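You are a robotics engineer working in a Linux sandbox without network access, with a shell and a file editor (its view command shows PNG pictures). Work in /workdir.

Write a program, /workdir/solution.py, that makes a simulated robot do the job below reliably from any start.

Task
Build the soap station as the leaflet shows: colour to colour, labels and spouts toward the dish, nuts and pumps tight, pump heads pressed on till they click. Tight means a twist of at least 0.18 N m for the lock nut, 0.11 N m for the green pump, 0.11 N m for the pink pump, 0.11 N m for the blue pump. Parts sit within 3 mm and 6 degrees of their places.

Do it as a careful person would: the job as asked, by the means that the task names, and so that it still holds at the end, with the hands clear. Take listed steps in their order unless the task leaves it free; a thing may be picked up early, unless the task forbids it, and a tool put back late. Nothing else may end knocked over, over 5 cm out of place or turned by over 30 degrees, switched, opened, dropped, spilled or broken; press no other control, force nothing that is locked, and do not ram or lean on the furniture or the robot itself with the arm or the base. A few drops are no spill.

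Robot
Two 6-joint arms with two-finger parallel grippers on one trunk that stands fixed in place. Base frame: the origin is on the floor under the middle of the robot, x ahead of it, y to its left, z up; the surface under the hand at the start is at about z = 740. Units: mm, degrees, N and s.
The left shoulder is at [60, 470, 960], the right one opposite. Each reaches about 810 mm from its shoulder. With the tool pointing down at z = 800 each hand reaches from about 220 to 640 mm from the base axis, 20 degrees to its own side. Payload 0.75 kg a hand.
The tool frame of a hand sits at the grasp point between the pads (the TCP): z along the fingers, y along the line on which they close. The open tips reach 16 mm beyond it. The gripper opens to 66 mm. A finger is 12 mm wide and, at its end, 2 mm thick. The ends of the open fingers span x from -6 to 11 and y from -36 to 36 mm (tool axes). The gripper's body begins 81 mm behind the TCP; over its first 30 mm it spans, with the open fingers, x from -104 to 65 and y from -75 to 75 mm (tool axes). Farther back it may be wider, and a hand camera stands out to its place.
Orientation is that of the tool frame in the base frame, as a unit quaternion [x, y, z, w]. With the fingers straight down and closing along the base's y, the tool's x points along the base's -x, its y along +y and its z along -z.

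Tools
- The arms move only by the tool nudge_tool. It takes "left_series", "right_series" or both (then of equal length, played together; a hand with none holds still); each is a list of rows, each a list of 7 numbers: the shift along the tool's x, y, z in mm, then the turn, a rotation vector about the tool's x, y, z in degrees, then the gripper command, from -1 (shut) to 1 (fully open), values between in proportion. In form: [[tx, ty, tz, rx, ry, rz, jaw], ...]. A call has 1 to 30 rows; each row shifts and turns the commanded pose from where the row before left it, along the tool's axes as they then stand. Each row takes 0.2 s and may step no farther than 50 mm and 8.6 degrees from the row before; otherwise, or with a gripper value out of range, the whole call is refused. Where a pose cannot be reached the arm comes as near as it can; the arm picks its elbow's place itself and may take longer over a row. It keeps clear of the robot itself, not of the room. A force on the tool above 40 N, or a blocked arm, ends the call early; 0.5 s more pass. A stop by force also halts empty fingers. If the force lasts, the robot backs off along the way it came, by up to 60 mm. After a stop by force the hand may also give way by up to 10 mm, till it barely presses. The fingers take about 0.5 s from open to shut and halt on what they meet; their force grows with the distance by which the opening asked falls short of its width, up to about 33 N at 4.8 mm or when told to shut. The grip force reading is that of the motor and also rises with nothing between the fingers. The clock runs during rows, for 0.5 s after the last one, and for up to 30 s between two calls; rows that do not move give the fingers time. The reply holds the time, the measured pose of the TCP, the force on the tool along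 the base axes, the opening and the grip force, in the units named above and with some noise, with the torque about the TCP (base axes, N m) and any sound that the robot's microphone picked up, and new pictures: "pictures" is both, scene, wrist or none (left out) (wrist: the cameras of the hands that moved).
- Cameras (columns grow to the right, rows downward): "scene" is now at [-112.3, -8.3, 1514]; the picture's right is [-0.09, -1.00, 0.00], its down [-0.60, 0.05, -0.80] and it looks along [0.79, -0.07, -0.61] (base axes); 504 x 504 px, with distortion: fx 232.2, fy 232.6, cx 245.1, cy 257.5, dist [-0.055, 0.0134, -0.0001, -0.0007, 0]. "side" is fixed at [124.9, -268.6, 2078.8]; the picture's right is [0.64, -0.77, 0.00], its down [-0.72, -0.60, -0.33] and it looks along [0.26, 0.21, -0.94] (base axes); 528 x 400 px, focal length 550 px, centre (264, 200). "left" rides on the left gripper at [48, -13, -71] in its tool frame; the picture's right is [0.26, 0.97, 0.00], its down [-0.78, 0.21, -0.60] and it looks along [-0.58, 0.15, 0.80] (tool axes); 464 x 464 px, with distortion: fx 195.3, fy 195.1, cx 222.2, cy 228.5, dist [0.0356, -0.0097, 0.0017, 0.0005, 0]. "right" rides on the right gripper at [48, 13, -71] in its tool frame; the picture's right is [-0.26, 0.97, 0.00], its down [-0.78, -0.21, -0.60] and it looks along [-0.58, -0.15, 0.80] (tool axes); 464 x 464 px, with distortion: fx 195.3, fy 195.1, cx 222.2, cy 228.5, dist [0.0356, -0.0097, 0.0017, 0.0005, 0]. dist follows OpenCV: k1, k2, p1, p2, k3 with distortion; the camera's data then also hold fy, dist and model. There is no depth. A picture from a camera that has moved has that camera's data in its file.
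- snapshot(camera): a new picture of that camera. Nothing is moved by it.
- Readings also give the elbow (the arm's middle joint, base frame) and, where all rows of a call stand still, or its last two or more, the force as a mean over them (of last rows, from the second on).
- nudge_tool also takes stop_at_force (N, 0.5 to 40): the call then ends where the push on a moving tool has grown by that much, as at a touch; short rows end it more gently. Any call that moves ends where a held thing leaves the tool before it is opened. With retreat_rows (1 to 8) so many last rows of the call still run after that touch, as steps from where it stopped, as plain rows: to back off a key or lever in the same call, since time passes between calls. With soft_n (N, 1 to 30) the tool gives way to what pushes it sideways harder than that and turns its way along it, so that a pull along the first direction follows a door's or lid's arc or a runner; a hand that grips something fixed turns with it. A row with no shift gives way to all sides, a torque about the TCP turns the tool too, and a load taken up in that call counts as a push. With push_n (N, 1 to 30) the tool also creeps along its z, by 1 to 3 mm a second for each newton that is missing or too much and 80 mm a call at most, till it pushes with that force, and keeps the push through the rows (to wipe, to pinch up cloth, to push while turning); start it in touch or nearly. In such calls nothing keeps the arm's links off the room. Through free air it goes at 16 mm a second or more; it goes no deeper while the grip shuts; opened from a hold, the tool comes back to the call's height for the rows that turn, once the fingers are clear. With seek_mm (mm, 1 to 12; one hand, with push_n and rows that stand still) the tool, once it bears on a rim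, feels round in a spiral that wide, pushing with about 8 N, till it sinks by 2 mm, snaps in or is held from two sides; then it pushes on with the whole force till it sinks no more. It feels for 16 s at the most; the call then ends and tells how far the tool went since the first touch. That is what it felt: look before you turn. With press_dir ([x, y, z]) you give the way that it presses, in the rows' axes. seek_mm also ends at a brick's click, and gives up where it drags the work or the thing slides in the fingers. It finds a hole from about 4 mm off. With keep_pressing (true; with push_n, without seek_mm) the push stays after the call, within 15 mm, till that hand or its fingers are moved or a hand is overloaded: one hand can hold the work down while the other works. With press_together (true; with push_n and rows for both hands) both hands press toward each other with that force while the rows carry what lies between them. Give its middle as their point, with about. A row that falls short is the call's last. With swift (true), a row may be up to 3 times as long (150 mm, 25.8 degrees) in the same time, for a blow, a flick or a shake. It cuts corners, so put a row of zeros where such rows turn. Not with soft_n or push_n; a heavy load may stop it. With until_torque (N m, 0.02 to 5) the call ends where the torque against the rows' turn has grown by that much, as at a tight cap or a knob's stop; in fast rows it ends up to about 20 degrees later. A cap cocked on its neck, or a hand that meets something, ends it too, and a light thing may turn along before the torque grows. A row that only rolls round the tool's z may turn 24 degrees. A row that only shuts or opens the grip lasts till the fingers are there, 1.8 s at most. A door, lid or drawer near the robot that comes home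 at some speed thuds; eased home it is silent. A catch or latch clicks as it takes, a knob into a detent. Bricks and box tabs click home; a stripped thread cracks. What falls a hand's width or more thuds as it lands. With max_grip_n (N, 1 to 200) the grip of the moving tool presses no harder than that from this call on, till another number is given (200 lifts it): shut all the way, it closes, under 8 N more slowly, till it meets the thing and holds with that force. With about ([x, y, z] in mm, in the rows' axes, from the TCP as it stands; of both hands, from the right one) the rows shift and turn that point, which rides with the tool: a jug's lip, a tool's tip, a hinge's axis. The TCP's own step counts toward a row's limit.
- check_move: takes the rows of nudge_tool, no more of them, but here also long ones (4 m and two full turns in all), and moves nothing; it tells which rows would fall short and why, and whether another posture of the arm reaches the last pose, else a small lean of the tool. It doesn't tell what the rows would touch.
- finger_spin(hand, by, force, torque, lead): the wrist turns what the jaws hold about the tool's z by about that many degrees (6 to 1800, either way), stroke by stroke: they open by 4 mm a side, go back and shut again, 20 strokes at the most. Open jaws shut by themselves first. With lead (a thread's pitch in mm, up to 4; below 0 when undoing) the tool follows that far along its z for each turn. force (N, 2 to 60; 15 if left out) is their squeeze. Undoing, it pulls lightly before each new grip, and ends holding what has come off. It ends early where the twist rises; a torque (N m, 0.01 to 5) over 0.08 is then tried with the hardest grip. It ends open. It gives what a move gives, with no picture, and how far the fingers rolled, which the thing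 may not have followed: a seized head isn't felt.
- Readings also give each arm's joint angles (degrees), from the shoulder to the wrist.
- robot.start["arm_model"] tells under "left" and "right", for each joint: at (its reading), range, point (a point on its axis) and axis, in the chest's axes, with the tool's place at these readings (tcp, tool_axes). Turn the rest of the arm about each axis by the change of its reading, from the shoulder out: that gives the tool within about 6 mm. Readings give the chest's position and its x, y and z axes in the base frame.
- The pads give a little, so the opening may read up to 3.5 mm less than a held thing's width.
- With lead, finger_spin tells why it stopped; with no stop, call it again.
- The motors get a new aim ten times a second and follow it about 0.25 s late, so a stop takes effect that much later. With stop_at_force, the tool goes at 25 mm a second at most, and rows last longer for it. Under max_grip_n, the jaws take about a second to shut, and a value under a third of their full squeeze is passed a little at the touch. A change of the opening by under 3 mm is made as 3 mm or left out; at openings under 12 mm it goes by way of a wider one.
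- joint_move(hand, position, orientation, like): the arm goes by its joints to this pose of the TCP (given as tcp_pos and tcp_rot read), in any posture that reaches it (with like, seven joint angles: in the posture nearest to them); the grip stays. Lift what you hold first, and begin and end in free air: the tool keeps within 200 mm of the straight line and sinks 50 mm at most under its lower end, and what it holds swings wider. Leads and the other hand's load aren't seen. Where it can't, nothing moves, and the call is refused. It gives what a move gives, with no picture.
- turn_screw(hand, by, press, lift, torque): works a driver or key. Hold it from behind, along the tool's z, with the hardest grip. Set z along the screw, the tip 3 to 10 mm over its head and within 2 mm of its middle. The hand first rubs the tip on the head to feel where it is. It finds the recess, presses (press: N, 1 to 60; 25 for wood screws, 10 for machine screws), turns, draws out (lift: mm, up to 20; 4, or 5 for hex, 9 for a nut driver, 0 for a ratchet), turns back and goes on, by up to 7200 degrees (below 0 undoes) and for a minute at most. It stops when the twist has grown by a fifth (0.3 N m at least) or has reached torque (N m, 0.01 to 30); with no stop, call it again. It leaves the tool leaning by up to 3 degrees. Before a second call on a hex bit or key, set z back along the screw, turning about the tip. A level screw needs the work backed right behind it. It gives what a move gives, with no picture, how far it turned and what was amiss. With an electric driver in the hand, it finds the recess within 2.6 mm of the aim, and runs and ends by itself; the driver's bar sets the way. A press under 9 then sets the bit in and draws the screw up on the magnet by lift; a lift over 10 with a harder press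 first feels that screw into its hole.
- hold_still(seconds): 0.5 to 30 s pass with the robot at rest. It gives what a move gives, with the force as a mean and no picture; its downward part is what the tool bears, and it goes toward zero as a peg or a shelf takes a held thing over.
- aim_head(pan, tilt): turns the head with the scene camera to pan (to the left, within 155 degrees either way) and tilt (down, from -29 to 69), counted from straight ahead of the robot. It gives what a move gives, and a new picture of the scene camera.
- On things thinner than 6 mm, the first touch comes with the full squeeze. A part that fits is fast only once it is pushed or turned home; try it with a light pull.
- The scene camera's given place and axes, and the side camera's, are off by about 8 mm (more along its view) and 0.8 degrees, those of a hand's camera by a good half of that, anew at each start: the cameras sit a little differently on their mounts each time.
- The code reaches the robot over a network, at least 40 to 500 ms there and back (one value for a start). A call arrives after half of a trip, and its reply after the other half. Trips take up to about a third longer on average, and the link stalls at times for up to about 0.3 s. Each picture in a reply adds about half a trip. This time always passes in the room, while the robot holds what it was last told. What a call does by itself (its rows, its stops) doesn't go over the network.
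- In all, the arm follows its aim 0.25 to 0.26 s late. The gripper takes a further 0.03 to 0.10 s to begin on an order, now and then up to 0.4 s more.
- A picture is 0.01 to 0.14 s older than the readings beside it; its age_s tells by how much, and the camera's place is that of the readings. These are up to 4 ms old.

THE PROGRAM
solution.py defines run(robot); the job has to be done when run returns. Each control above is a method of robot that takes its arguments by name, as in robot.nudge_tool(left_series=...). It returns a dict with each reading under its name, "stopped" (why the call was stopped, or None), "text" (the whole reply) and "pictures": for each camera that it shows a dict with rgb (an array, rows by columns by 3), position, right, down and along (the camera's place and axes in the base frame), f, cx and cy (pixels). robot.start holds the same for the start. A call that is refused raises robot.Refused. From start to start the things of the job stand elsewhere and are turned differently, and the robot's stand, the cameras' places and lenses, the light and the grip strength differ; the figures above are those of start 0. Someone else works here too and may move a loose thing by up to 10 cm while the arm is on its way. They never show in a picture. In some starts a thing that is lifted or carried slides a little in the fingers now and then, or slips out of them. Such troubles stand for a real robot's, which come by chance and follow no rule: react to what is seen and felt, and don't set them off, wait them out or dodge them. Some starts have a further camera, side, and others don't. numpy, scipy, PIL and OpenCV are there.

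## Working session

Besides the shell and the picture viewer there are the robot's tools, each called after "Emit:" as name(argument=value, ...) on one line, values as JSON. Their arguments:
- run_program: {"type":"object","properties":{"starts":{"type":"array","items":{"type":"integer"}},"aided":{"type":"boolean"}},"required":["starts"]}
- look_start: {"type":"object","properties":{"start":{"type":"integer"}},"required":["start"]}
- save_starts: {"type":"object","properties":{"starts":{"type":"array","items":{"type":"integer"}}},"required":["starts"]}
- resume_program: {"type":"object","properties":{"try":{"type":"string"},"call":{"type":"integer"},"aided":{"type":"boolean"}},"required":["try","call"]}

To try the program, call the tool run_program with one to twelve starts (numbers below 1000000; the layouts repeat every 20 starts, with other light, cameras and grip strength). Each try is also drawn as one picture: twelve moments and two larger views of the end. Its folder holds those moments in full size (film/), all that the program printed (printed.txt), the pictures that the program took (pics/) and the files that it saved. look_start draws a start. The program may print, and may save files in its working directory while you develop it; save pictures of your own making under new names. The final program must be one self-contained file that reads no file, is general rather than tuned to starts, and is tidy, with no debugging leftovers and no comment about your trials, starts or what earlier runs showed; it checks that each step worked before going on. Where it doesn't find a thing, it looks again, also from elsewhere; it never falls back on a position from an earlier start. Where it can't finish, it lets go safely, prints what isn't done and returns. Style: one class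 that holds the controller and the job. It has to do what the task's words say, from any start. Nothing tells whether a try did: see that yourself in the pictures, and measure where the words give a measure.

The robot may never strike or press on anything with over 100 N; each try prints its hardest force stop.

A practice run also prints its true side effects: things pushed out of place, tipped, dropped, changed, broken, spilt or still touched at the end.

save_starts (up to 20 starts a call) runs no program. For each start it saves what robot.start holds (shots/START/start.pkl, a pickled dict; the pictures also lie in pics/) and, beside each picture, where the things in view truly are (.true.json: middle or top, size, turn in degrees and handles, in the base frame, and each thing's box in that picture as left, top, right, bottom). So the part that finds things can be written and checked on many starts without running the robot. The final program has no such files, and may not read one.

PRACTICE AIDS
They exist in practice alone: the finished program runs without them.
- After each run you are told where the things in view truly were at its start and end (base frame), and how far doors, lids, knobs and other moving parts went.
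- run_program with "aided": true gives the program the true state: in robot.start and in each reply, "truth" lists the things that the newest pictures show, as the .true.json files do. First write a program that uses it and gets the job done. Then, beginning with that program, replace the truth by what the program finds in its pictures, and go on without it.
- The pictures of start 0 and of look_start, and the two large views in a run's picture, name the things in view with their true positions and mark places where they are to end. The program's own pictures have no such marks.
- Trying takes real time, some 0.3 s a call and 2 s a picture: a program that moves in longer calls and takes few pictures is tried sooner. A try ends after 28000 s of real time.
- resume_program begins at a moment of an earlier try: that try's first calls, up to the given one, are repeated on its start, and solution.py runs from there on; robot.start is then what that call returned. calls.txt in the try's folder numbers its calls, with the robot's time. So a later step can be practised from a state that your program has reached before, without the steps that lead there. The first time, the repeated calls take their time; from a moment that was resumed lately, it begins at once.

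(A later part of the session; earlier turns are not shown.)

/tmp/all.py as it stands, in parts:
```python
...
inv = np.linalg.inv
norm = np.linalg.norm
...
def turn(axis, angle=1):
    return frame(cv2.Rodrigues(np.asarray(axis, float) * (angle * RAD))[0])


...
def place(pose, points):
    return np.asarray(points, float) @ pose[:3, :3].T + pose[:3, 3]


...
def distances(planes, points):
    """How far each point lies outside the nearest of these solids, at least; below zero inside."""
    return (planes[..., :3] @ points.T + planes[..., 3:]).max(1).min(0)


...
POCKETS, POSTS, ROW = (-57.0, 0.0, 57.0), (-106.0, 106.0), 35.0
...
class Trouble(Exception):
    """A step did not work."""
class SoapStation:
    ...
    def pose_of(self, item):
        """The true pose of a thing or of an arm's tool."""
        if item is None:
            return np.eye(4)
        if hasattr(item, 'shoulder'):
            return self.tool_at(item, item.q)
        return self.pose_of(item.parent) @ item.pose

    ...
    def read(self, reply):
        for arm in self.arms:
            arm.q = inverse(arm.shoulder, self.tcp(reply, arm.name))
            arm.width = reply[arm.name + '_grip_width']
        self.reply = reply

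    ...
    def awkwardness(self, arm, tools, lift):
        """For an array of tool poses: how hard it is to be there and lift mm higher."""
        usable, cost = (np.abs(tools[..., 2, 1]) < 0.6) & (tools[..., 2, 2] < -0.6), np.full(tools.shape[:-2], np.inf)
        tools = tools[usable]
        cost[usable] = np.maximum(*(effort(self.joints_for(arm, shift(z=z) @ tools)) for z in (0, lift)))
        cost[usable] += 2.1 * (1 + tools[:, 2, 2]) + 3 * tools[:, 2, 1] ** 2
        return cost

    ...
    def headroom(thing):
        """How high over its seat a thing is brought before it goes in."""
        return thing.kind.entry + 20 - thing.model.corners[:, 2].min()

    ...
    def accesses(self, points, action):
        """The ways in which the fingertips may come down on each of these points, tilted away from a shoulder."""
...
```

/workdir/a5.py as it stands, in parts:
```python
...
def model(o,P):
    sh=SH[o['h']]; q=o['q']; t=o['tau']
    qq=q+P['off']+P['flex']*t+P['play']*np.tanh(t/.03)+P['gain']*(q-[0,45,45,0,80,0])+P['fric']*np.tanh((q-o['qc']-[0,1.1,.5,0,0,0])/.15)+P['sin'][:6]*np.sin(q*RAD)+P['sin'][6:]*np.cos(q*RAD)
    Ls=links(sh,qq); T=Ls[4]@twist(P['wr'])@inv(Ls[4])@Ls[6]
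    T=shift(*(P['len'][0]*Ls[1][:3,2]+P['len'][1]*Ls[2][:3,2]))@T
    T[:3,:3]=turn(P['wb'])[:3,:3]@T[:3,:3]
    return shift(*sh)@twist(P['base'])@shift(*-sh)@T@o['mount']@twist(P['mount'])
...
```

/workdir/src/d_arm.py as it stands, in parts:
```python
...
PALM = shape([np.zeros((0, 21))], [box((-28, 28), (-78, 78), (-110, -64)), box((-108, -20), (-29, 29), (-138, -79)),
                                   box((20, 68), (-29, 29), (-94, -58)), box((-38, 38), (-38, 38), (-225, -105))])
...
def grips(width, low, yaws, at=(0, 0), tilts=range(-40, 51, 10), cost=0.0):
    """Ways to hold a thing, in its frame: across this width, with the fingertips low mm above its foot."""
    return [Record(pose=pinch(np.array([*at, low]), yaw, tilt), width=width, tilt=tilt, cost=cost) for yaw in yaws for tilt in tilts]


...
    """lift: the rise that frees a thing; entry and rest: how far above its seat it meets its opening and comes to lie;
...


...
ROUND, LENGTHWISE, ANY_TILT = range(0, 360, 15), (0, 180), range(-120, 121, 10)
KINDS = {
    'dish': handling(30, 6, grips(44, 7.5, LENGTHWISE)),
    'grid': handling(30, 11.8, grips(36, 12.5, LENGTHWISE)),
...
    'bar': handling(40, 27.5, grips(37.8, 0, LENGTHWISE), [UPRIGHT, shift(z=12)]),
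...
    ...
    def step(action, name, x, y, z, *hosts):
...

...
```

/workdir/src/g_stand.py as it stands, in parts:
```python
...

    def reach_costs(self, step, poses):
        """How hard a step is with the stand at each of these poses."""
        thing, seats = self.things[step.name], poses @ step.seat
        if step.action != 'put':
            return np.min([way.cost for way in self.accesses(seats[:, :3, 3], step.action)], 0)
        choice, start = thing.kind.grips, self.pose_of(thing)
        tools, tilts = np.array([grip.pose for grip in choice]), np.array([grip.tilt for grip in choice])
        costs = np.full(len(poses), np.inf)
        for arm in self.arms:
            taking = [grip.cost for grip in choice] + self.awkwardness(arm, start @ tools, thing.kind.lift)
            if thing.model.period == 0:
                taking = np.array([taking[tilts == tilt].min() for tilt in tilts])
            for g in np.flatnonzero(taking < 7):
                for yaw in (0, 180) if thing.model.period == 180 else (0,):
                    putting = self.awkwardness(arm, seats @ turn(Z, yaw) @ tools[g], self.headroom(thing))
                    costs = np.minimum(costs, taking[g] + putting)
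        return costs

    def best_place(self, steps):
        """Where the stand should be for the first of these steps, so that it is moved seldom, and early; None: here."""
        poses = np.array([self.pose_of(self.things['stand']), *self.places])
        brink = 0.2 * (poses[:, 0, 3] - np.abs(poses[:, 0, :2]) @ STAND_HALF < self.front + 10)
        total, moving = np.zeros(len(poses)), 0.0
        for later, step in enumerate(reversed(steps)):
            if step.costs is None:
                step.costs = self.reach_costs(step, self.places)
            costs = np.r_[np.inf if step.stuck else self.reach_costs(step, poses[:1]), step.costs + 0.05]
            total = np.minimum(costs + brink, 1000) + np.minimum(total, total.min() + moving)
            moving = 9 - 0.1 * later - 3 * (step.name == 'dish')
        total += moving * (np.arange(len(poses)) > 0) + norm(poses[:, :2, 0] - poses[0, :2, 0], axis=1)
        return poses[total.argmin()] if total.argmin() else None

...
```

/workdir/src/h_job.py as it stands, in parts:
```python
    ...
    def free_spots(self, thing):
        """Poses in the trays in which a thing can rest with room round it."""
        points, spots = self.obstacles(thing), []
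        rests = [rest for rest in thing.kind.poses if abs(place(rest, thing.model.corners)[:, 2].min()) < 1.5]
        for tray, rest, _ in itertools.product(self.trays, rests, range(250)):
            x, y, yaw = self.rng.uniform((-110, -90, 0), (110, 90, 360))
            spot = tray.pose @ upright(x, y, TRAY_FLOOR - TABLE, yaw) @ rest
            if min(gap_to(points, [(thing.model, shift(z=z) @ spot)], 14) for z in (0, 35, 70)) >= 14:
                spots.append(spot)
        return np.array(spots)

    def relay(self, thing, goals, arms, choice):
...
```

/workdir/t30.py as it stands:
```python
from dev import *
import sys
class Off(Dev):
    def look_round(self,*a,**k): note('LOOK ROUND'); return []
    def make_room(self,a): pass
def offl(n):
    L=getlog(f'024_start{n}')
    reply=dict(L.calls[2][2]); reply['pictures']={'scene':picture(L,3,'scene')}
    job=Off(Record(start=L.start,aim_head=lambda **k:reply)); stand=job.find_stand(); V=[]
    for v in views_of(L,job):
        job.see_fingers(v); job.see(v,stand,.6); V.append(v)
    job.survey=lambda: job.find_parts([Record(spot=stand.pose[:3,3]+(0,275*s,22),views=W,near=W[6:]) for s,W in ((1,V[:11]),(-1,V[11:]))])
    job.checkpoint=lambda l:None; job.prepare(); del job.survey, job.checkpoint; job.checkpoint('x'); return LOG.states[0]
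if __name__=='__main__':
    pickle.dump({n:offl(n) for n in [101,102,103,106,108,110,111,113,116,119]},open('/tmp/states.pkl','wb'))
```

```bash
cd /workdir && python - <<'EOF'
def sub(p,a,b,n=1):
    s=open(p).read(); assert s.count(a)>=1,(p,a); s=s.replace(a,b) if n==0 else s.replace(a,b,n); open(p,'w').write(s)
p='src/g_stand.py'
s=open(p).read(); a=s.index('    def reach_costs'); b=s.index('    def best_place')
s=s[:a]+'''    def reach_costs(self, step, poses):
        """How hard a step is with the stand at each of these poses, its posts and bottles in the way of the hand."""
        thing, seats = self.things[step.name], poses @ step.seat
        if step.action != 'put':
            return np.min([way.cost for way in self.accesses(seats[:, :3, 3], step.action)], 0)
        choice, start = thing.kind.grips, self.pose_of(thing)
        tools, tilts = np.array([grip.pose for grip in choice]), np.array([grip.tilt for grip in choice])
        row = np.array([(x, ROW, z, 1) for x in np.linspace(*POSTS, 5) for z in (60, 90, 119)])
        row, costs = (poses @ row.T)[:, :3].transpose(0, 2, 1).reshape(-1, 3), np.full(len(poses), np.inf)
        for arm in self.arms:
            reach = [grip.cost for grip in choice] + self.awkwardness(arm, start @ tools, thing.kind.lift)
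            taking = np.tile(reach[:, None], len(poses))
            for g in np.flatnonzero(reach < 7):
                gap = distances(PALM.planes, place(inv(start @ tools[g]), row)).reshape(len(poses), -1).min(1)
                taking[g] += np.where(gap < 8, np.inf, 2 * (gap < 14))
            if thing.model.period == 0:
                taking = np.array([taking[tilts == tilt].min(0) for tilt in tilts])
            for g in np.flatnonzero(taking.min(1) < 7):
                for yaw in (0, 180) if thing.model.period == 180 else (0,):
                    putting = self.awkwardness(arm, seats @ turn(Z, yaw) @ tools[g], self.headroom(thing))
                    costs = np.minimum(costs, taking[g] + putting)
        return costs

'''+s[b:]
open(p,'w').write(s)
sub(p,'''            costs = np.r_[np.inf if step.stuck else self.reach_costs(step, poses[:1]), step.costs + 0.05]
''','''            costs = np.where(step.stuck & near, np.inf, np.r_[self.reach_costs(step, poses[:1]), step.costs + 0.05])
''')
sub(p,'''        total, moving = np.zeros(len(poses)), 0.0
''','''        near = norm((poses - poses[0])[:, :2] @ (120, 0, 0, 1), axis=1) < 35
        total, moving = np.zeros(len(poses)), 0.0
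''')
p='src/d_arm.py'
sub(p,"grips(44, 7.5, LENGTHWISE))","long_grips(44, 7.5))"); sub(p,"grips(36, 12.5, LENGTHWISE))","long_grips(36, 12.5))"); sub(p,"grips(37.8, 0, LENGTHWISE),","long_grips(37.8, 0),")
sub(p,"def handling(",'''def long_grips(width, low):
    return [grip for x in (0, -30, 30) for grip in grips(width, low, LENGTHWISE, (x, 0), cost=abs(x) / 30)]


def handling(''')
p='src/h_job.py'
sub(p,"        return np.array(spots)\n","        if not spots:\n            raise Trouble(f'there is no room for the {thing.name}')\n        return np.array(spots)\n")
EOF
python t30.py; python t31.py 101 102 106 111 116 119 103 108 110 113
```

```text
101 cpu 29 left 0
   drag to [357.36  23.65  90.  ] 
   relay blue pump 1.3965774082486684 left 70 [480.42 385.37 759.   -38.68  83.84  38.68]    tool z [ 0.02 -0.55 -0.84] y [-0.86  0.41 -0.29] q [ 14.  45. 100. -39.  52. -15.]
   lift [60.62 35.    0.  ] 14.73696522496007 
   plan blue pump 2.0061987854358927 left 50    tool z [-0.42 -0.49 -0.77] y [-0.76  0.65  0.  ] q [  3.  64.  62. -24.  85. -38.]
   lift [0. 0. 0.] 16.0 
   plan green head 4.6269055427297605 left 0    tool z [-0. -0. -1.] y [ 0.57 -0.82  0.  ] q [-38.  34. 113.   3.  34. 106.]
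102 cpu 17 left 0
   plan grid 5.461191874147387 right 40    tool z [ 0.64  0.   -0.77] y [-0.01  1.   -0.  ] q [ 51.  44. 104. -79.  31. 122.]
   drag to [408.66  82.5   90.  ] 
   plan nut 2 5.204951321284598 right 50    tool z [ 0.56 -0.48 -0.67] y [0.71 0.7  0.08] q [ 48.  69.  55. -52.  68. 121.]
   plan blue pump 4.218046753208134 left 50    tool z [ 0.11  0.74 -0.66] y [ 0.67 -0.55 -0.5 ] q [-30.  69.  55.  44.  80.  92.]
   lift [ 17.5  -30.31   0.  ] 15.65 
106 cpu 22 left 0
   drag to [441.42 135.34  75.  ] 
   drag to [395.57 117.34  90.  ] 
   relay grid 0.6211652889819604 right -10 [ 448.19  -64.05  744.     -0.     -0.   -178.37]    tool z [-0.17  0.   -0.98] y [0. 1. 0.] q [40. 61. 57.  7. 72. 36.]
   drag to [424.42 135.34  75.  ] 
   drag to [446.87 135.34  60.  ] 
   relay grid 0.5625824546647423 right 10 [436.44 -95.92 744.     0.     0.   131.27]    tool z [ 0.17  0.   -0.98] y [-0.03  1.   -0.  ] q [49. 62. 54. -9. 59. 50.]
   plan bar 4.490553620789182 right 40    tool z [ 0.64 -0.   -0.77] y [0. 1. 0.] q [ 47.  44. 104. -85.  29. 121.]
   drag to [412.57 162.34 -90.  ] 
   plan blue pump 3.12266200465413 left -50    tool z [ 0.12  0.66 -0.74] y [-0.86  0.44  0.26] q [ -17.   60.   71.   52.   64. -101.]
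   lift [0. 0. 0.] 16.0 
111 cpu 13 left 8
   drag to [495.32  77.23 -90.  ] 
   plan dish 4.094847888655687 right 40    tool z [ 0.64 -0.   -0.77] y [0. 1. 0.] q [ 48.  60.  69. -57.  35.  93.]
   plan grid 5.190720049272471 right 40    tool z [ 0.64 -0.05 -0.77] y [0.07 1.   0.  ] q [ 42.  54.  80. -63.  31. 100.]
   drag to [512.32  77.23  90.  ] 
   plan bar 5.208125635924649 right -40    tool z [ 0.64 -0.   -0.77] y [-0. -1. -0.] q [ 33.  49.  93. -84.  20. -69.]
   drag to [512.32 122.23 -90.  ] 
   drag to [512.32 122.23  90.  ] 
   TROUBLE the green pump cannot be taken 
116 cpu 20 left 0
   drag to [389.19 134.94  75.  ] 
   plan grid 4.874811673451018 right 40    tool z [ 0.64 -0.   -0.77] y [ 0.  1. -0.] q [ 62.  45. 100. -70.  37. 119.]
   relay blue pump 0.44653532497589066 left -90 [502.39 446.46 759.   -75.54  65.02  75.54]    tool z [-0.  0. -1.] y [-0.74  0.68  0.  ] q [ -9.  45.  89.   4.  46. -59.]
   lift [0. 0. 0.] 16.0 
   plan blue pump 1.919193220338017 left 50    tool z [ 0.1  -0.64 -0.77] y [-0.99 -0.15 -0.  ] q [ 16.  52.  87. -45.  58. -53.]
   lift [30.31 17.5   0.  ] 15.65 
   plan pink head 4.787423394454077 left -10    tool z [-0.01  0.17 -0.98] y [ 1.    0.07 -0.  ] q [-15.  29. 126.  23.  30.  51.]
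119 cpu 17 left 0
   drag to [349.86  25.9   90.  ] 
   plan green pump 4.897732080357765 left 50    tool z [-0.58  0.48 -0.66] y [ 0.82  0.29 -0.5 ] q [-30.  74.  45.  10. 109.  48.]
   lift [70.  0.  0.] 15.110003139283396 
103 cpu 33 left 1
   drag to [549.72 -33.87   0.  ] 
   drag to [494.72  29.13  90.  ] 
   plan nut 2 5.468093651211292 right 50    tool z [ 0.38  0.66 -0.64] y [-0.87  0.5  -0.  ] q [ 19.  71.  52.  67.  35. -92.]
   drag to [511.72  74.13  90.  ] 
   relay green head 3.454989952253943 left -10 [598.36 376.96 744.     0.     0.    67.73]    tool z [ 0.11  0.13 -0.98] y [ 0.77 -0.64  0.  ] q [-31.  49.  83.  16.  47.  91.]
   drag to [511.72  29.13  90.  ] 
   relay green head 2.2597342943191183 left 0 [621.08 342.71 744.     0.     0.    59.38]    tool z [ 0. -0. -1.] y [ 0.13  0.99 -0.  ] q [-11.  65.  51.   3.  64.  -2.]
   drag to [511.72  74.13  90.  ] 
   relay green head 1.5350466608684261 left 0 [616.61 355.11 744.     0.     0.    48.94]    tool z [ 0. -0. -1.] y [0.87 0.49 0.  ] q [-14.  72.  36.   3.  72.  49.]
   drag to [511.72  29.13  90.  ] 
   relay green head 0.8102796660243767 left 0 [620.59 387.86 744.     0.     0.    32.99]    tool z [-0. -0. -1.] y [ 0.95  0.32 -0.  ] q [-13.  70.  40.   3.  70.  60.]
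   drag to [511.72  74.13  90.  ] 
108 cpu 12 left 0
   drag to [487.89  76.43 -90.  ] 
   plan grid 4.856158600699782 right 40    tool z [ 0.64 -0.   -0.77] y [0. 1. 0.] q [ 40.  52.  85. -65.  28. 106.]
   drag to [487.89  76.43  90.  ] 
   plan bar 4.343863983896796 right -30    tool z [ 0.5  -0.   -0.87] y [-0. -1. -0.] q [  29.   50.   86.  -37.   24. -110.]
   drag to [504.89 130.43 -90.  ] 
   drag to [504.89 130.43  90.  ] 
110 cpu 16 left 4
   plan nut 1 4.649333021842741 left 20    tool z [ 0.09 -0.33 -0.94] y [0.97 0.26 0.  ] q [-50.  75.  32. -13.  54.  31.]
   drag to [ 375.62  203.66 -165.  ] 
   TROUBLE the pink head cannot be taken 
113 cpu 17 left 0
   drag to [365.59 -22.6   90.  ] 
   drag to [394.43 -31.6   75.  ] 
   plan pink head 4.913411936550102 left 10    tool z [ 0.02 -0.17 -0.98] y [ 1.    0.09 -0.  ] q [-35.  33. 115. -18.  26.  62.]
```

```bash
cd /workdir && ls && wc -l src/*.py
```

```text
a1.py
a2.py
a3.py
a4.py
a5.py
build.py
cal.pkl
dev.py
dev_tail.py
fake.py
fits.pkl
kin.py
m1.py
pics
runs
shots
solution.py
src
start0
sv.py
t1.py
t10.py
t11.py
t12.py
t13.py
t14.py
t15.py
t16.py
t17.py
t18.py
t19.py
t2.py
t20.py
t21.py
t22.py
t23.py
t24.py
t25.py
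t26.py
t27.py
t28.py
t29.py
t3.py
t30.py
t31.py
t32.py
t4.py
t5.py
t6.py
t7.py
t8.py
t9.py
tools.py
tr.sh
v
x1.py
x10.py
x2.py
x3.py
x4.py
x5.py
x6.py
x7.py
x8.py
x9.py
  122 src/a_geom.py
  282 src/b_vision.py
   75 src/b_xsearch.py
  128 src/c_things.py
  123 src/d_arm.py
  321 src/e_core.py
  180 src/f_handle.py
  131 src/g_fasten.py
  117 src/g_stand.py
  161 src/g_survey.py
  192 src/h_job.py
 1832 total
```

```bash
cd /workdir && cat src/a_geom.py src/c_things.py src/d_arm.py
```

```text
import functools
import itertools
from types import SimpleNamespace as Record

import cv2
import numpy as np
from scipy.spatial import ConvexHull
from scipy.spatial.transform import Rotation

# ---------------------------------------------------------------- geometry (mm, degrees)

X, Y, Z = np.eye(3)
ORIGIN = np.zeros(3)
RAD = np.pi / 180
inv = np.linalg.inv
norm = np.linalg.norm


def unit(v):
    v = np.asarray(v, float)
    return v / (norm(v, axis=-1, keepdims=True) + 1e-12)


def wrap(angle, period=360):
    return (angle + period / 2) % period - period / 2


def frame(rotation=np.eye(3), position=(0, 0, 0)):
    pose = np.eye(4)
    pose[:3, :3], pose[:3, 3] = rotation, position
    return pose


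def shift(x=0, y=0, z=0):
    return frame(position=(x, y, z))


def turn(axis, angle=1):
    return frame(cv2.Rodrigues(np.asarray(axis, float) * (angle * RAD))[0])


def twist(v):
    """The small motion [shift, rotation vector] as a pose."""
    return shift(*v[:3]) @ turn(v[3:])


def untwist(pose):
    return np.r_[pose[:3, 3], Rotation.from_matrix(pose[:3, :3]).as_rotvec(degrees=True)]


def upright(x, y, z, yaw=0):
    return shift(x, y, z) @ turn(Z, yaw)


def yaw_of(pose):
    return np.arctan2(pose[1, 0] - pose[0, 1], pose[0, 0] + pose[1, 1]) / RAD


def bearing(v):
    return np.arctan2(v[1], v[0]) / RAD


def heading(angle):
    return np.array([np.cos(angle * RAD), np.sin(angle * RAD), 0])


def angle_between(a, b):
    return np.arccos(np.clip(unit(a) @ unit(b), -1, 1)) / RAD


def place(pose, points):
    return np.asarray(points, float) @ pose[:3, :3].T + pose[:3, 3]


def adjoint(pose):
    """Carries a small motion from a frame's own axes to those that the frame is given in."""
    a = np.zeros((6, 6))
    a[:3, :3] = a[3:, 3:] = pose[:3, :3]
    a[:3, 3:] = np.cross(pose[:3, 3], pose[:3, :3].T).T * RAD
    return a


def spread(sigmas, pose=np.eye(4)):
    """Covariance of small motions with these deviations along and about the axes of pose."""
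    a = adjoint(pose) * np.asarray(sigmas, float)
    return a @ a.T


# ---------------------------------------------------------------- the arms' kinematics

UPPER_ARM, FOREARM, HAND = 305.9, 300.0, 199.75
AXES = (2, 1, 1, 2, 1, 2)


def links(shoulder, q):
    """The frames after each of the six joints, and that of the tool."""
    steps = (turn(Z, q[0]), turn(Y, q[1]), shift(z=UPPER_ARM) @ turn(Y, q[2]),
             shift(z=FOREARM) @ turn(Z, q[3]), turn(Y, q[4]), turn(Z, q[5]), shift(z=HAND))
    return list(itertools.accumulate(steps, np.matmul, initial=shift(*shoulder)))[1:]


def forward(shoulder, q):
    return links(shoulder, q)[-1]


def jacobian(shoulder, q):
    """The small motions of the tool, in the base frame, that a degree of each joint makes."""
    return np.array([adjoint(link)[:, 3 + axis] for link, axis in zip(links(shoulder, q), AXES)]).T


def inverse(shoulder, tool):
    """Joint angles for one tool pose or an array of them; out of reach, the elbow comes out straight."""
    x, y, z = np.moveaxis(tool[..., :3, 3] - tool[..., :3, 2] * HAND - shoulder, -1, 0)
    bend = np.arccos(np.clip((x * x + y * y + z * z - UPPER_ARM ** 2 - FOREARM ** 2) / (2 * UPPER_ARM * FOREARM), -1, 1))
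    lean = np.arctan2(np.hypot(x, y), z) - np.arctan2(FOREARM * np.sin(bend), UPPER_ARM + FOREARM * np.cos(bend))
    yaw = np.arctan2(y, x)
    (cy, sy), (cp, sp) = ((np.cos(a)[..., None], np.sin(a)[..., None]) for a in (yaw, lean + bend))
    u, v, w = np.moveaxis(tool[..., :3, :3], -2, 0)
    u, v = cy * u + sy * v, cy * v - sy * u
    u, w = cp * u - sp * w, cp * w + sp * u
    return np.stack([yaw, lean, bend, np.arctan2(v[..., 2], u[..., 2]),
                     np.arccos(np.clip(w[..., 2], -1, 1)), np.arctan2(w[..., 1], -w[..., 0])], -1) / RAD
# ---------------------------------------------------------------- the gripper and the things of the job

TABLE, TRAY_FLOOR, TALLEST = 740.0, 744.0, 125.0
TIP = 16.0
COLOURS = ('green', 'pink', 'blue')
POCKETS, POSTS, ROW = (-57.0, 0.0, 57.0), (-106.0, 106.0), 35.0
BAR_TOP, STAND_HALF = 105.0, np.array([120.0, 65.0])


def finger_model(side):
    """One finger of the shut gripper, in the tool frame."""
    near, far, heel, root = np.array([(9.8, -0.8, 13.7), (-0.5, -0.8, 13.7), (20.75, 21, -39), (-23.85, 5.3, -55)]) * (1, side, 1)
    ridge, spine = near + np.outer((0.05, 0.7), heel - near), far + np.outer((0.04, 0.8), root - far)
    edges = [edge(*ridge, unit((1, 0, -1)), unit((0.4, 0, 1)), DARK, step=1.5),
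             edge(*spine, X, -X - 0.3 * side * Y, DARK, step=1.5),
             edge(near - X, far + X, -Z, Z - side * Y, DARK, step=1.5)]
    cuts = (((-0.5, 9.5), (-0.5, 2), TIP), ((-18.5, 20.5), (4, 21), -39))
    blade = [(x, side * y, z) for xs, ys, z in cuts for x in xs for y in ys]
    return shape(edges, [solid(blade), box((-24, 24), (side * 4, side * 26), (-81, -39))])


def stand_model():
    edges = [rectangle((-119.8, 119.8), (5.15, 64.85), 32, 1, BRIGHT, BRIGHT),
             edge((-119, -64.85, 18), (119, -64.85, 18), Z, -Y, BRIGHT, BRIGHT),
             rectangle((-76.25, 76.25), (-57.1, -10.8), 18, 1, FAINT, FAINT, hole=True)]
    edges += [rectangle((x - 22.95, x + 22.95), (ROW - 22.95, ROW + 22.95), 32, 1, BRIGHT, BRIGHT, hole=True)
              for x in POCKETS]
    solids = [box((-120, 120), (-65, 65), (4, 12)), box((-120, 120), (-65, -57), (4, 18)),
              box((-120, 120), (-11, 5), (4, 18)), box((-120, 120), (5, 12), (4, 32)), box((-120, 120), (58, 65), (4, 32))]
    for x in POSTS:
        s = np.sign(x)
        edges += [edge((s * 119.8, -64, 18), (s * 119.8, 4, 18), Z, s * X, BRIGHT, BRIGHT),
                  barrel(x, ROW, (36, 95), 6, EITHER), barrel(x, ROW, (101, 116), 3.75, EITHER)]
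        solids += [box((s * 76.3, s * 120), (-65, 5), (4, 18)), box((s * 80, s * 120), (5, 65), (4, 32)),
                   box((s * 23, s * 34), (5, 65), (4, 32)), cylinder(x, ROW, (32, 97), 6), cylinder(x, ROW, (97, 119), 3.75)]
    return shape(edges, solids, period=360)


def dish_model():
    length, width = (-75, 75), (-22, 22)
    return shape([rectangle(length, width, 15.8, 1, BRIGHT, BRIGHT, radius=0.9, corner=6)], [box(length, width, (0, 16))], period=180)


def grid_model():
    length, edges, solids = (-71, 71), [], [box((-71, 71), (-18, 18), (17, 20))]
    for s in (-1, 1):
        rail = sorted((s * 18, s * 15.6))
        edges += [edge((-70, s * 18, z), (70, s * 18, z), face * Z, s * Y, DARK, FAINT, step=4) for z, face in ((20, 1), (0, -1))]
        edges += [corners(length, rail, (1, 16), DARK, step=1), edge((s * 71, -18, 20), (s * 71, 18, 20), Z, s * X, EITHER, step=1.5)]
        edges += [edge((s * x, -12, 20), (s * x, 12, 20), Z, s * X, NONE, FAINT, step=8) for x in np.linspace(-67.45, 71, 18)]
        solids.append(box(length, rail, (0, 20)))
    return shape(edges, solids, period=180)


def bar_model():
    length, width = (-118.9, 118.9), (-18.9, 18.9)
    holes = [(x, 12.1) for x in POCKETS] + [(x, 4.75) for x in POSTS]
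    return shape([rectangle(length, width, 7.9, 1, WOOD, BRIGHT), rectangle(length, width, 0, -1, WOOD)]
                 + [ring(np.array([x, 0, 7.9]), radius, 1, WOOD, BRIGHT, hole=True) for x, radius in holes],
                 [box(length, width, (0, 8))], period=180)


def supports_model():
    """The blocks under the bar, in its frame."""
    return shape([np.zeros((0, 21))], [box((s * 62, s * 88), (-25, 25), (-12, -2)) for s in (-1, 1)], period=180)


def nut_model():
    return shape([ring(Z * 18.6, 12.3, 1, EITHER, rounding=2, step=1.5), ring(ORIGIN, 12.3, -1, EITHER, step=1.5),
                  ring(Z * 18.6, 10.7, 1, NONE, BRIGHT, step=2), barrel(0, 0, (2, 16), 12.3, EITHER, step=1.5)],
                 [cylinder(0, 0, (0, 18.6), 12.3)], period=0)


def bottle_model(colour):
    hue, side = HUE[colour], (-21.85, 21.85)
    return shape([corners(side, side, (5, 78), hue, 3.5), rectangle(side, side, 83.05, 1, hue, radius=3.5, corner=5),
                  rectangle(side, side, 0, -1, hue, radius=3.5, corner=5), barrel(0, 0, (92, 110), 11.05, hue),
                  ring(Z * 112.3, 11.05, 1, hue, rounding=1), ring(Z * 112.3, 7.5, 1, BRIGHT, BRIGHT, hole=True, step=2)],
                 [box((-21.5, 21.5), (-21.5, 21.5), (0, 83)), cylinder(0, 0, (83, 112), 11)], period=360)


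def pump_model(colour):
    hue = HUE[colour]
    return shape([ring(Z * 18.4, 15.05, 1, hue, rounding=1.5, step=1.5), ring(ORIGIN, 15.05, -1, hue, step=1.5),
                  barrel(0, 0, (1, 16), 15.05, hue, 1.5), barrel(0, 0, (20, 27), 7.5, EITHER, 1.5),
                  ring(Z * 27.15, 7.5, 1, EITHER), barrel(0, 0, (29, 36), 3.75, EITHER, 1.5),
                  ring(Z * 38.2, 3.75, 1, EITHER, rounding=1), barrel(0, 0, (-68, -2), 2.5, EITHER, 4)],
                 [cylinder(0, 0, (0, 18.4), 15), cylinder(0, 0, (18, 27), 7.5), cylinder(0, 0, (27, 38), 3.75),
                  cylinder(0, 0, (-70, 0), 2.5)], period=0)


def head_model(colour):
    hue, levels = HUE[colour], ((1, 15.6), (-1, 14))
    spout = [edge((s, -52, z), (s, -13, z), face * Z, s * X, hue, radius=2, step=1.5) for s in (-1, 1) for face, z in levels]
    spout += [edge((-2, -52, z), (2, -52, z), face * Z, -Y, hue, radius=2, step=1.5) for face, z in levels]
    return shape([ring(Z * 17.5, 11.4, 1, hue, rounding=1.5, step=1.5), ring(ORIGIN, 11.4, -1, hue, step=1.5),
                  barrel(0, 0, (1, 15), 11.4, hue, 1.5), *spout],
                 [cylinder(0, 0, (0, 17.5), 11.4), box((-3, 3), (-54, -10), (12, 17.5))], period=360)


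def tray_model(rack):
    edges = [rectangle((-134.2, 134.2), (-114, 114), 14.3, 1, EITHER, radius=2, corner=12, step=5)]
    solids = [box((s * 129, s * 134), (-114, 114), (0, 14.5)) for s in (-1, 1)]
    solids += [box((-134, 134), (s * 109, s * 114), (0, 14.5)) for s in (-1, 1)]
    if rack:
        across, along = (-54.4, -18.4), (-97, 97)
        edges += [rectangle(across, along, 78, 1, EITHER, EITHER), rectangle(across, along, 64, -1, EITHER, corner=10)]
        solids += [box(across, along, (64, 78))] + [box(across, (s * 89, s * 97), (4, 64)) for s in (-1, 1)]
    return shape(edges, solids, period=360 if rack else 180)


def leaflet_model():
    up, face = np.array([(0.445, 0, 0.896), (-0.896, 0, 0.445)])
    a, b, c, d = outline = np.array([-210 * Y, 210 * Y, 210 * Y + 297 * up, -210 * Y + 297 * up])
    sides = ((a, b, -up), (b, (b + c) / 2, Y), (a, (a + d) / 2, -Y))
    return shape([edge(start, end, face, 0.1 * out - face, BRIGHT, step=8) for start, end, out in sides],
                 [solid([*outline, *outline + X])], period=360)


@functools.cache
def model_of(name):
    first, *rest = name.split()
    if first in COLOURS:
        return {'bottle': bottle_model, 'pump': pump_model, 'head': head_model}[rest[0]](first)
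    if rest == ['tray']:
        return tray_model(first == 'bottle')
    return {'stand': stand_model, 'dish': dish_model, 'grid': grid_model, 'bar': bar_model, 'nut': nut_model,
            'leaflet': leaflet_model, 'supports': supports_model}[first]()
# ---------------------------------------------------------------- what an arm can do

JOINT_LOW, JOINT_HIGH = np.array([-120, -30, 18, -100, 12, -168]), np.array([120, 78, 135, 100, 122, 168])
STIFFNESS = np.array([43, 265, 227, 10.4, 37, 10.4]) * 1000 * RAD * RAD  # N mm of work per square degree
ARM_ERRORS = (0.6, 0.4, 0.4, 2.2, 2.2, 2.2, 4, 4, 5, 0.5, 0.5, 0.5, 5, 5, 6, 0.3, 0.3, 0.3)  # joints, camera, shoulder
STROKE, UPRIGHT = 290.0, np.eye(4)
FINGERS = {side: finger_model(side) for side in (-1, 1)}
PALM = shape([np.zeros((0, 21))], [box((-28, 28), (-78, 78), (-110, -64)), box((-108, -20), (-29, 29), (-138, -79)),
                                   box((20, 68), (-29, 29), (-94, -58)), box((-38, 38), (-38, 38), (-225, -105))])
FOREARM_BODY = shape([np.zeros((0, 21))], [cylinder(0, 0, (-FOREARM, 30), 42)])


def sag(q):
    """How far the joints come to rest beyond their aims under the arm's weight."""
    return np.array([0, 0.45 + 1.2 * np.sin(q[1] * RAD), 0.55, 0, 0, 0])


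def friction(q):
    """How far an aim has to lead before its joint moves."""
    return np.array([0.26, 0.4 + 0.5 * np.sin(q[1] * RAD), 0.42, 0.1, 0.13, 0.25])


def effort(q):
    """How awkward a posture is; infinite beyond the joints' limits."""
    room = np.minimum(q - JOINT_LOW, JOINT_HIGH - q)
    cost = (np.maximum(1 - room / (10, 10, 27, 60, 25, 30), 0) ** 2) @ (1, 1, 6, 2, 2, 2) + np.abs(q[..., 5]) / 300
    return np.where(room.min(-1) < 0, np.inf, cost)


def pointing(point, yaw, tilt=0.0, lean=0.0):
    """The tool at a point, fingers down, its camera looking toward yaw, its fingers tilted that way too."""
    return upright(*point, yaw) @ turn(X, lean) @ turn(Y, 180 - tilt)


def pinch(point, yaw, tilt=0.0):
    """The tool's pose for holding with the ends of the pads, the fingertips reaching down to a point."""
    rise = 6 * abs(np.cos(tilt * RAD)) + 9.8 * max(np.sin(tilt * RAD), 0)
    return pointing(point + rise * Z, yaw, tilt) @ shift(z=6 - TIP)


def withdrawn(tool, height):
    """A tool pose moved back from a grip: upward, as nearly as the plane between the fingers allows."""
    return shift(*height * unit(Z - tool[:3, 1] * tool[2, 1])) @ tool


def fingers_at(width):
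    return [(model, shift(y=side * width / 2)) for side, model in FINGERS.items()]


def blend(a, b, share):
    return a @ twist(untwist(inv(a) @ b) * share)


def eased(steps):
    """The shares of a way after each row, with a gentle start and end."""
    sizes = np.r_[0.4, np.ones(max(int(np.ceil(steps - 0.8)), 0)), 0.4] if steps > 0.4 else np.ones(1)
    return np.cumsum(sizes) / sizes.sum()


def gap_to(points, bodies, limit):
    """The least distance, up to limit, between points and bodies, given as (model, pose)."""
    for model, pose in bodies:
        ends = place(pose, model.corners)
        near = points[points[:, 2] > ends[:, 2].min() - limit]
        near = near[((near > ends.min(0) - limit) & (near < ends.max(0) + limit)).all(1)]
        if len(near):
            limit = min(limit, distances(model.planes, place(inv(pose), near)).min())
        if limit < 0:
            break
    return limit


def grips(width, low, yaws, at=(0, 0), tilts=range(-40, 51, 10), cost=0.0):
    """Ways to hold a thing, in its frame: across this width, with the fingertips low mm above its foot."""
    return [Record(pose=pinch(np.array([*at, low]), yaw, tilt), width=width, tilt=tilt, cost=cost) for yaw in yaws for tilt in tilts]


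def long_grips(width, low):
    return [grip for x in (0, -30, 30) for grip in grips(width, low, LENGTHWISE, (x, 0), cost=abs(x) / 30)]


def handling(lift, entry, ways, poses=(UPRIGHT,), rest=0.0, twist=0.0, travel=0.0):
    """lift: the rise that frees a thing; entry and rest: how far above its seat it meets its opening and comes to lie;
    poses: how it may stand or lie on a floor; twist and travel: what its thread takes."""
    return Record(lift=lift, entry=entry, rest=rest, twist=twist, travel=travel, grips=ways, poses=poses)


def lying(radius):
    return shift(z=radius) @ turn(Y, 90)


ROUND, LENGTHWISE, ANY_TILT = range(0, 360, 15), (0, 180), range(-120, 121, 10)
KINDS = {
    'dish': handling(30, 6, long_grips(44, 7.5)),
    'grid': handling(30, 11.8, long_grips(36, 12.5)),
    'bottle': handling(35, 20, grips(22, 88, ROUND, tilts=ANY_TILT), [UPRIGHT, lying(21.85)]),
    'bar': handling(40, 27.5, long_grips(37.8, 0), [UPRIGHT, shift(z=12)]),
    'nut': handling(30, 14, grips(24.6, 3, ROUND, tilts=ANY_TILT), [UPRIGHT, lying(12.3)], rest=7.7, twist=0.18, travel=2200),
    'pump': handling(95, 15.3, grips(30, 3, ROUND, tilts=ANY_TILT), [shift(z=74), lying(15)], rest=6, twist=0.11, travel=720),
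    'head': handling(30, 11, grips(22.8, 3, (-120, -105, -90, -75, -60))
                     + grips(22.8, 3, (60, 75, 90, 105, 120), cost=0.5), rest=5.5),
}


def kind_of(name):
    return None if name.endswith('tray') else next((KINDS[word] for word in name.split() if word in KINDS), None)


def leaflet_steps(pockets, pumps):
    """The leaflet's panels, each a list of steps, with seats in the stand's frame; hosts are what a thing goes onto.

    pockets tells where each colour goes, pumps in which order the pumps are taken.
    """
    def step(action, name, x, y, z, *hosts):
        return Record(action=action, name=name, seat=shift(x, y, z), hosts=hosts, costs=None, stuck=False, tries=0, checked=False)

    return [[step('put', 'dish', 0, -34, 12)],
            [step('put', 'grid', 0, -34, 16, 'dish')],
            [step('put', colour + ' bottle', x, ROW, 12) for colour, x in pockets.items()],
            [step('put', 'bar', 0, ROW, 97, *(colour + ' bottle' for colour in pockets))],
            [step(action, f'nut {k + 1}', x, ROW, BAR_TOP) for action in ('put', 'screw') for k, x in enumerate(POSTS)],
            [step(action, colour + ' pump', pockets[colour], ROW, 109, colour + ' bottle') for colour in pumps for action in ('put', 'screw')],
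            [step(action, colour + ' head', x, ROW, 136, colour + ' pump') for colour, x in pockets.items() for action in ('put', 'press')]]
```

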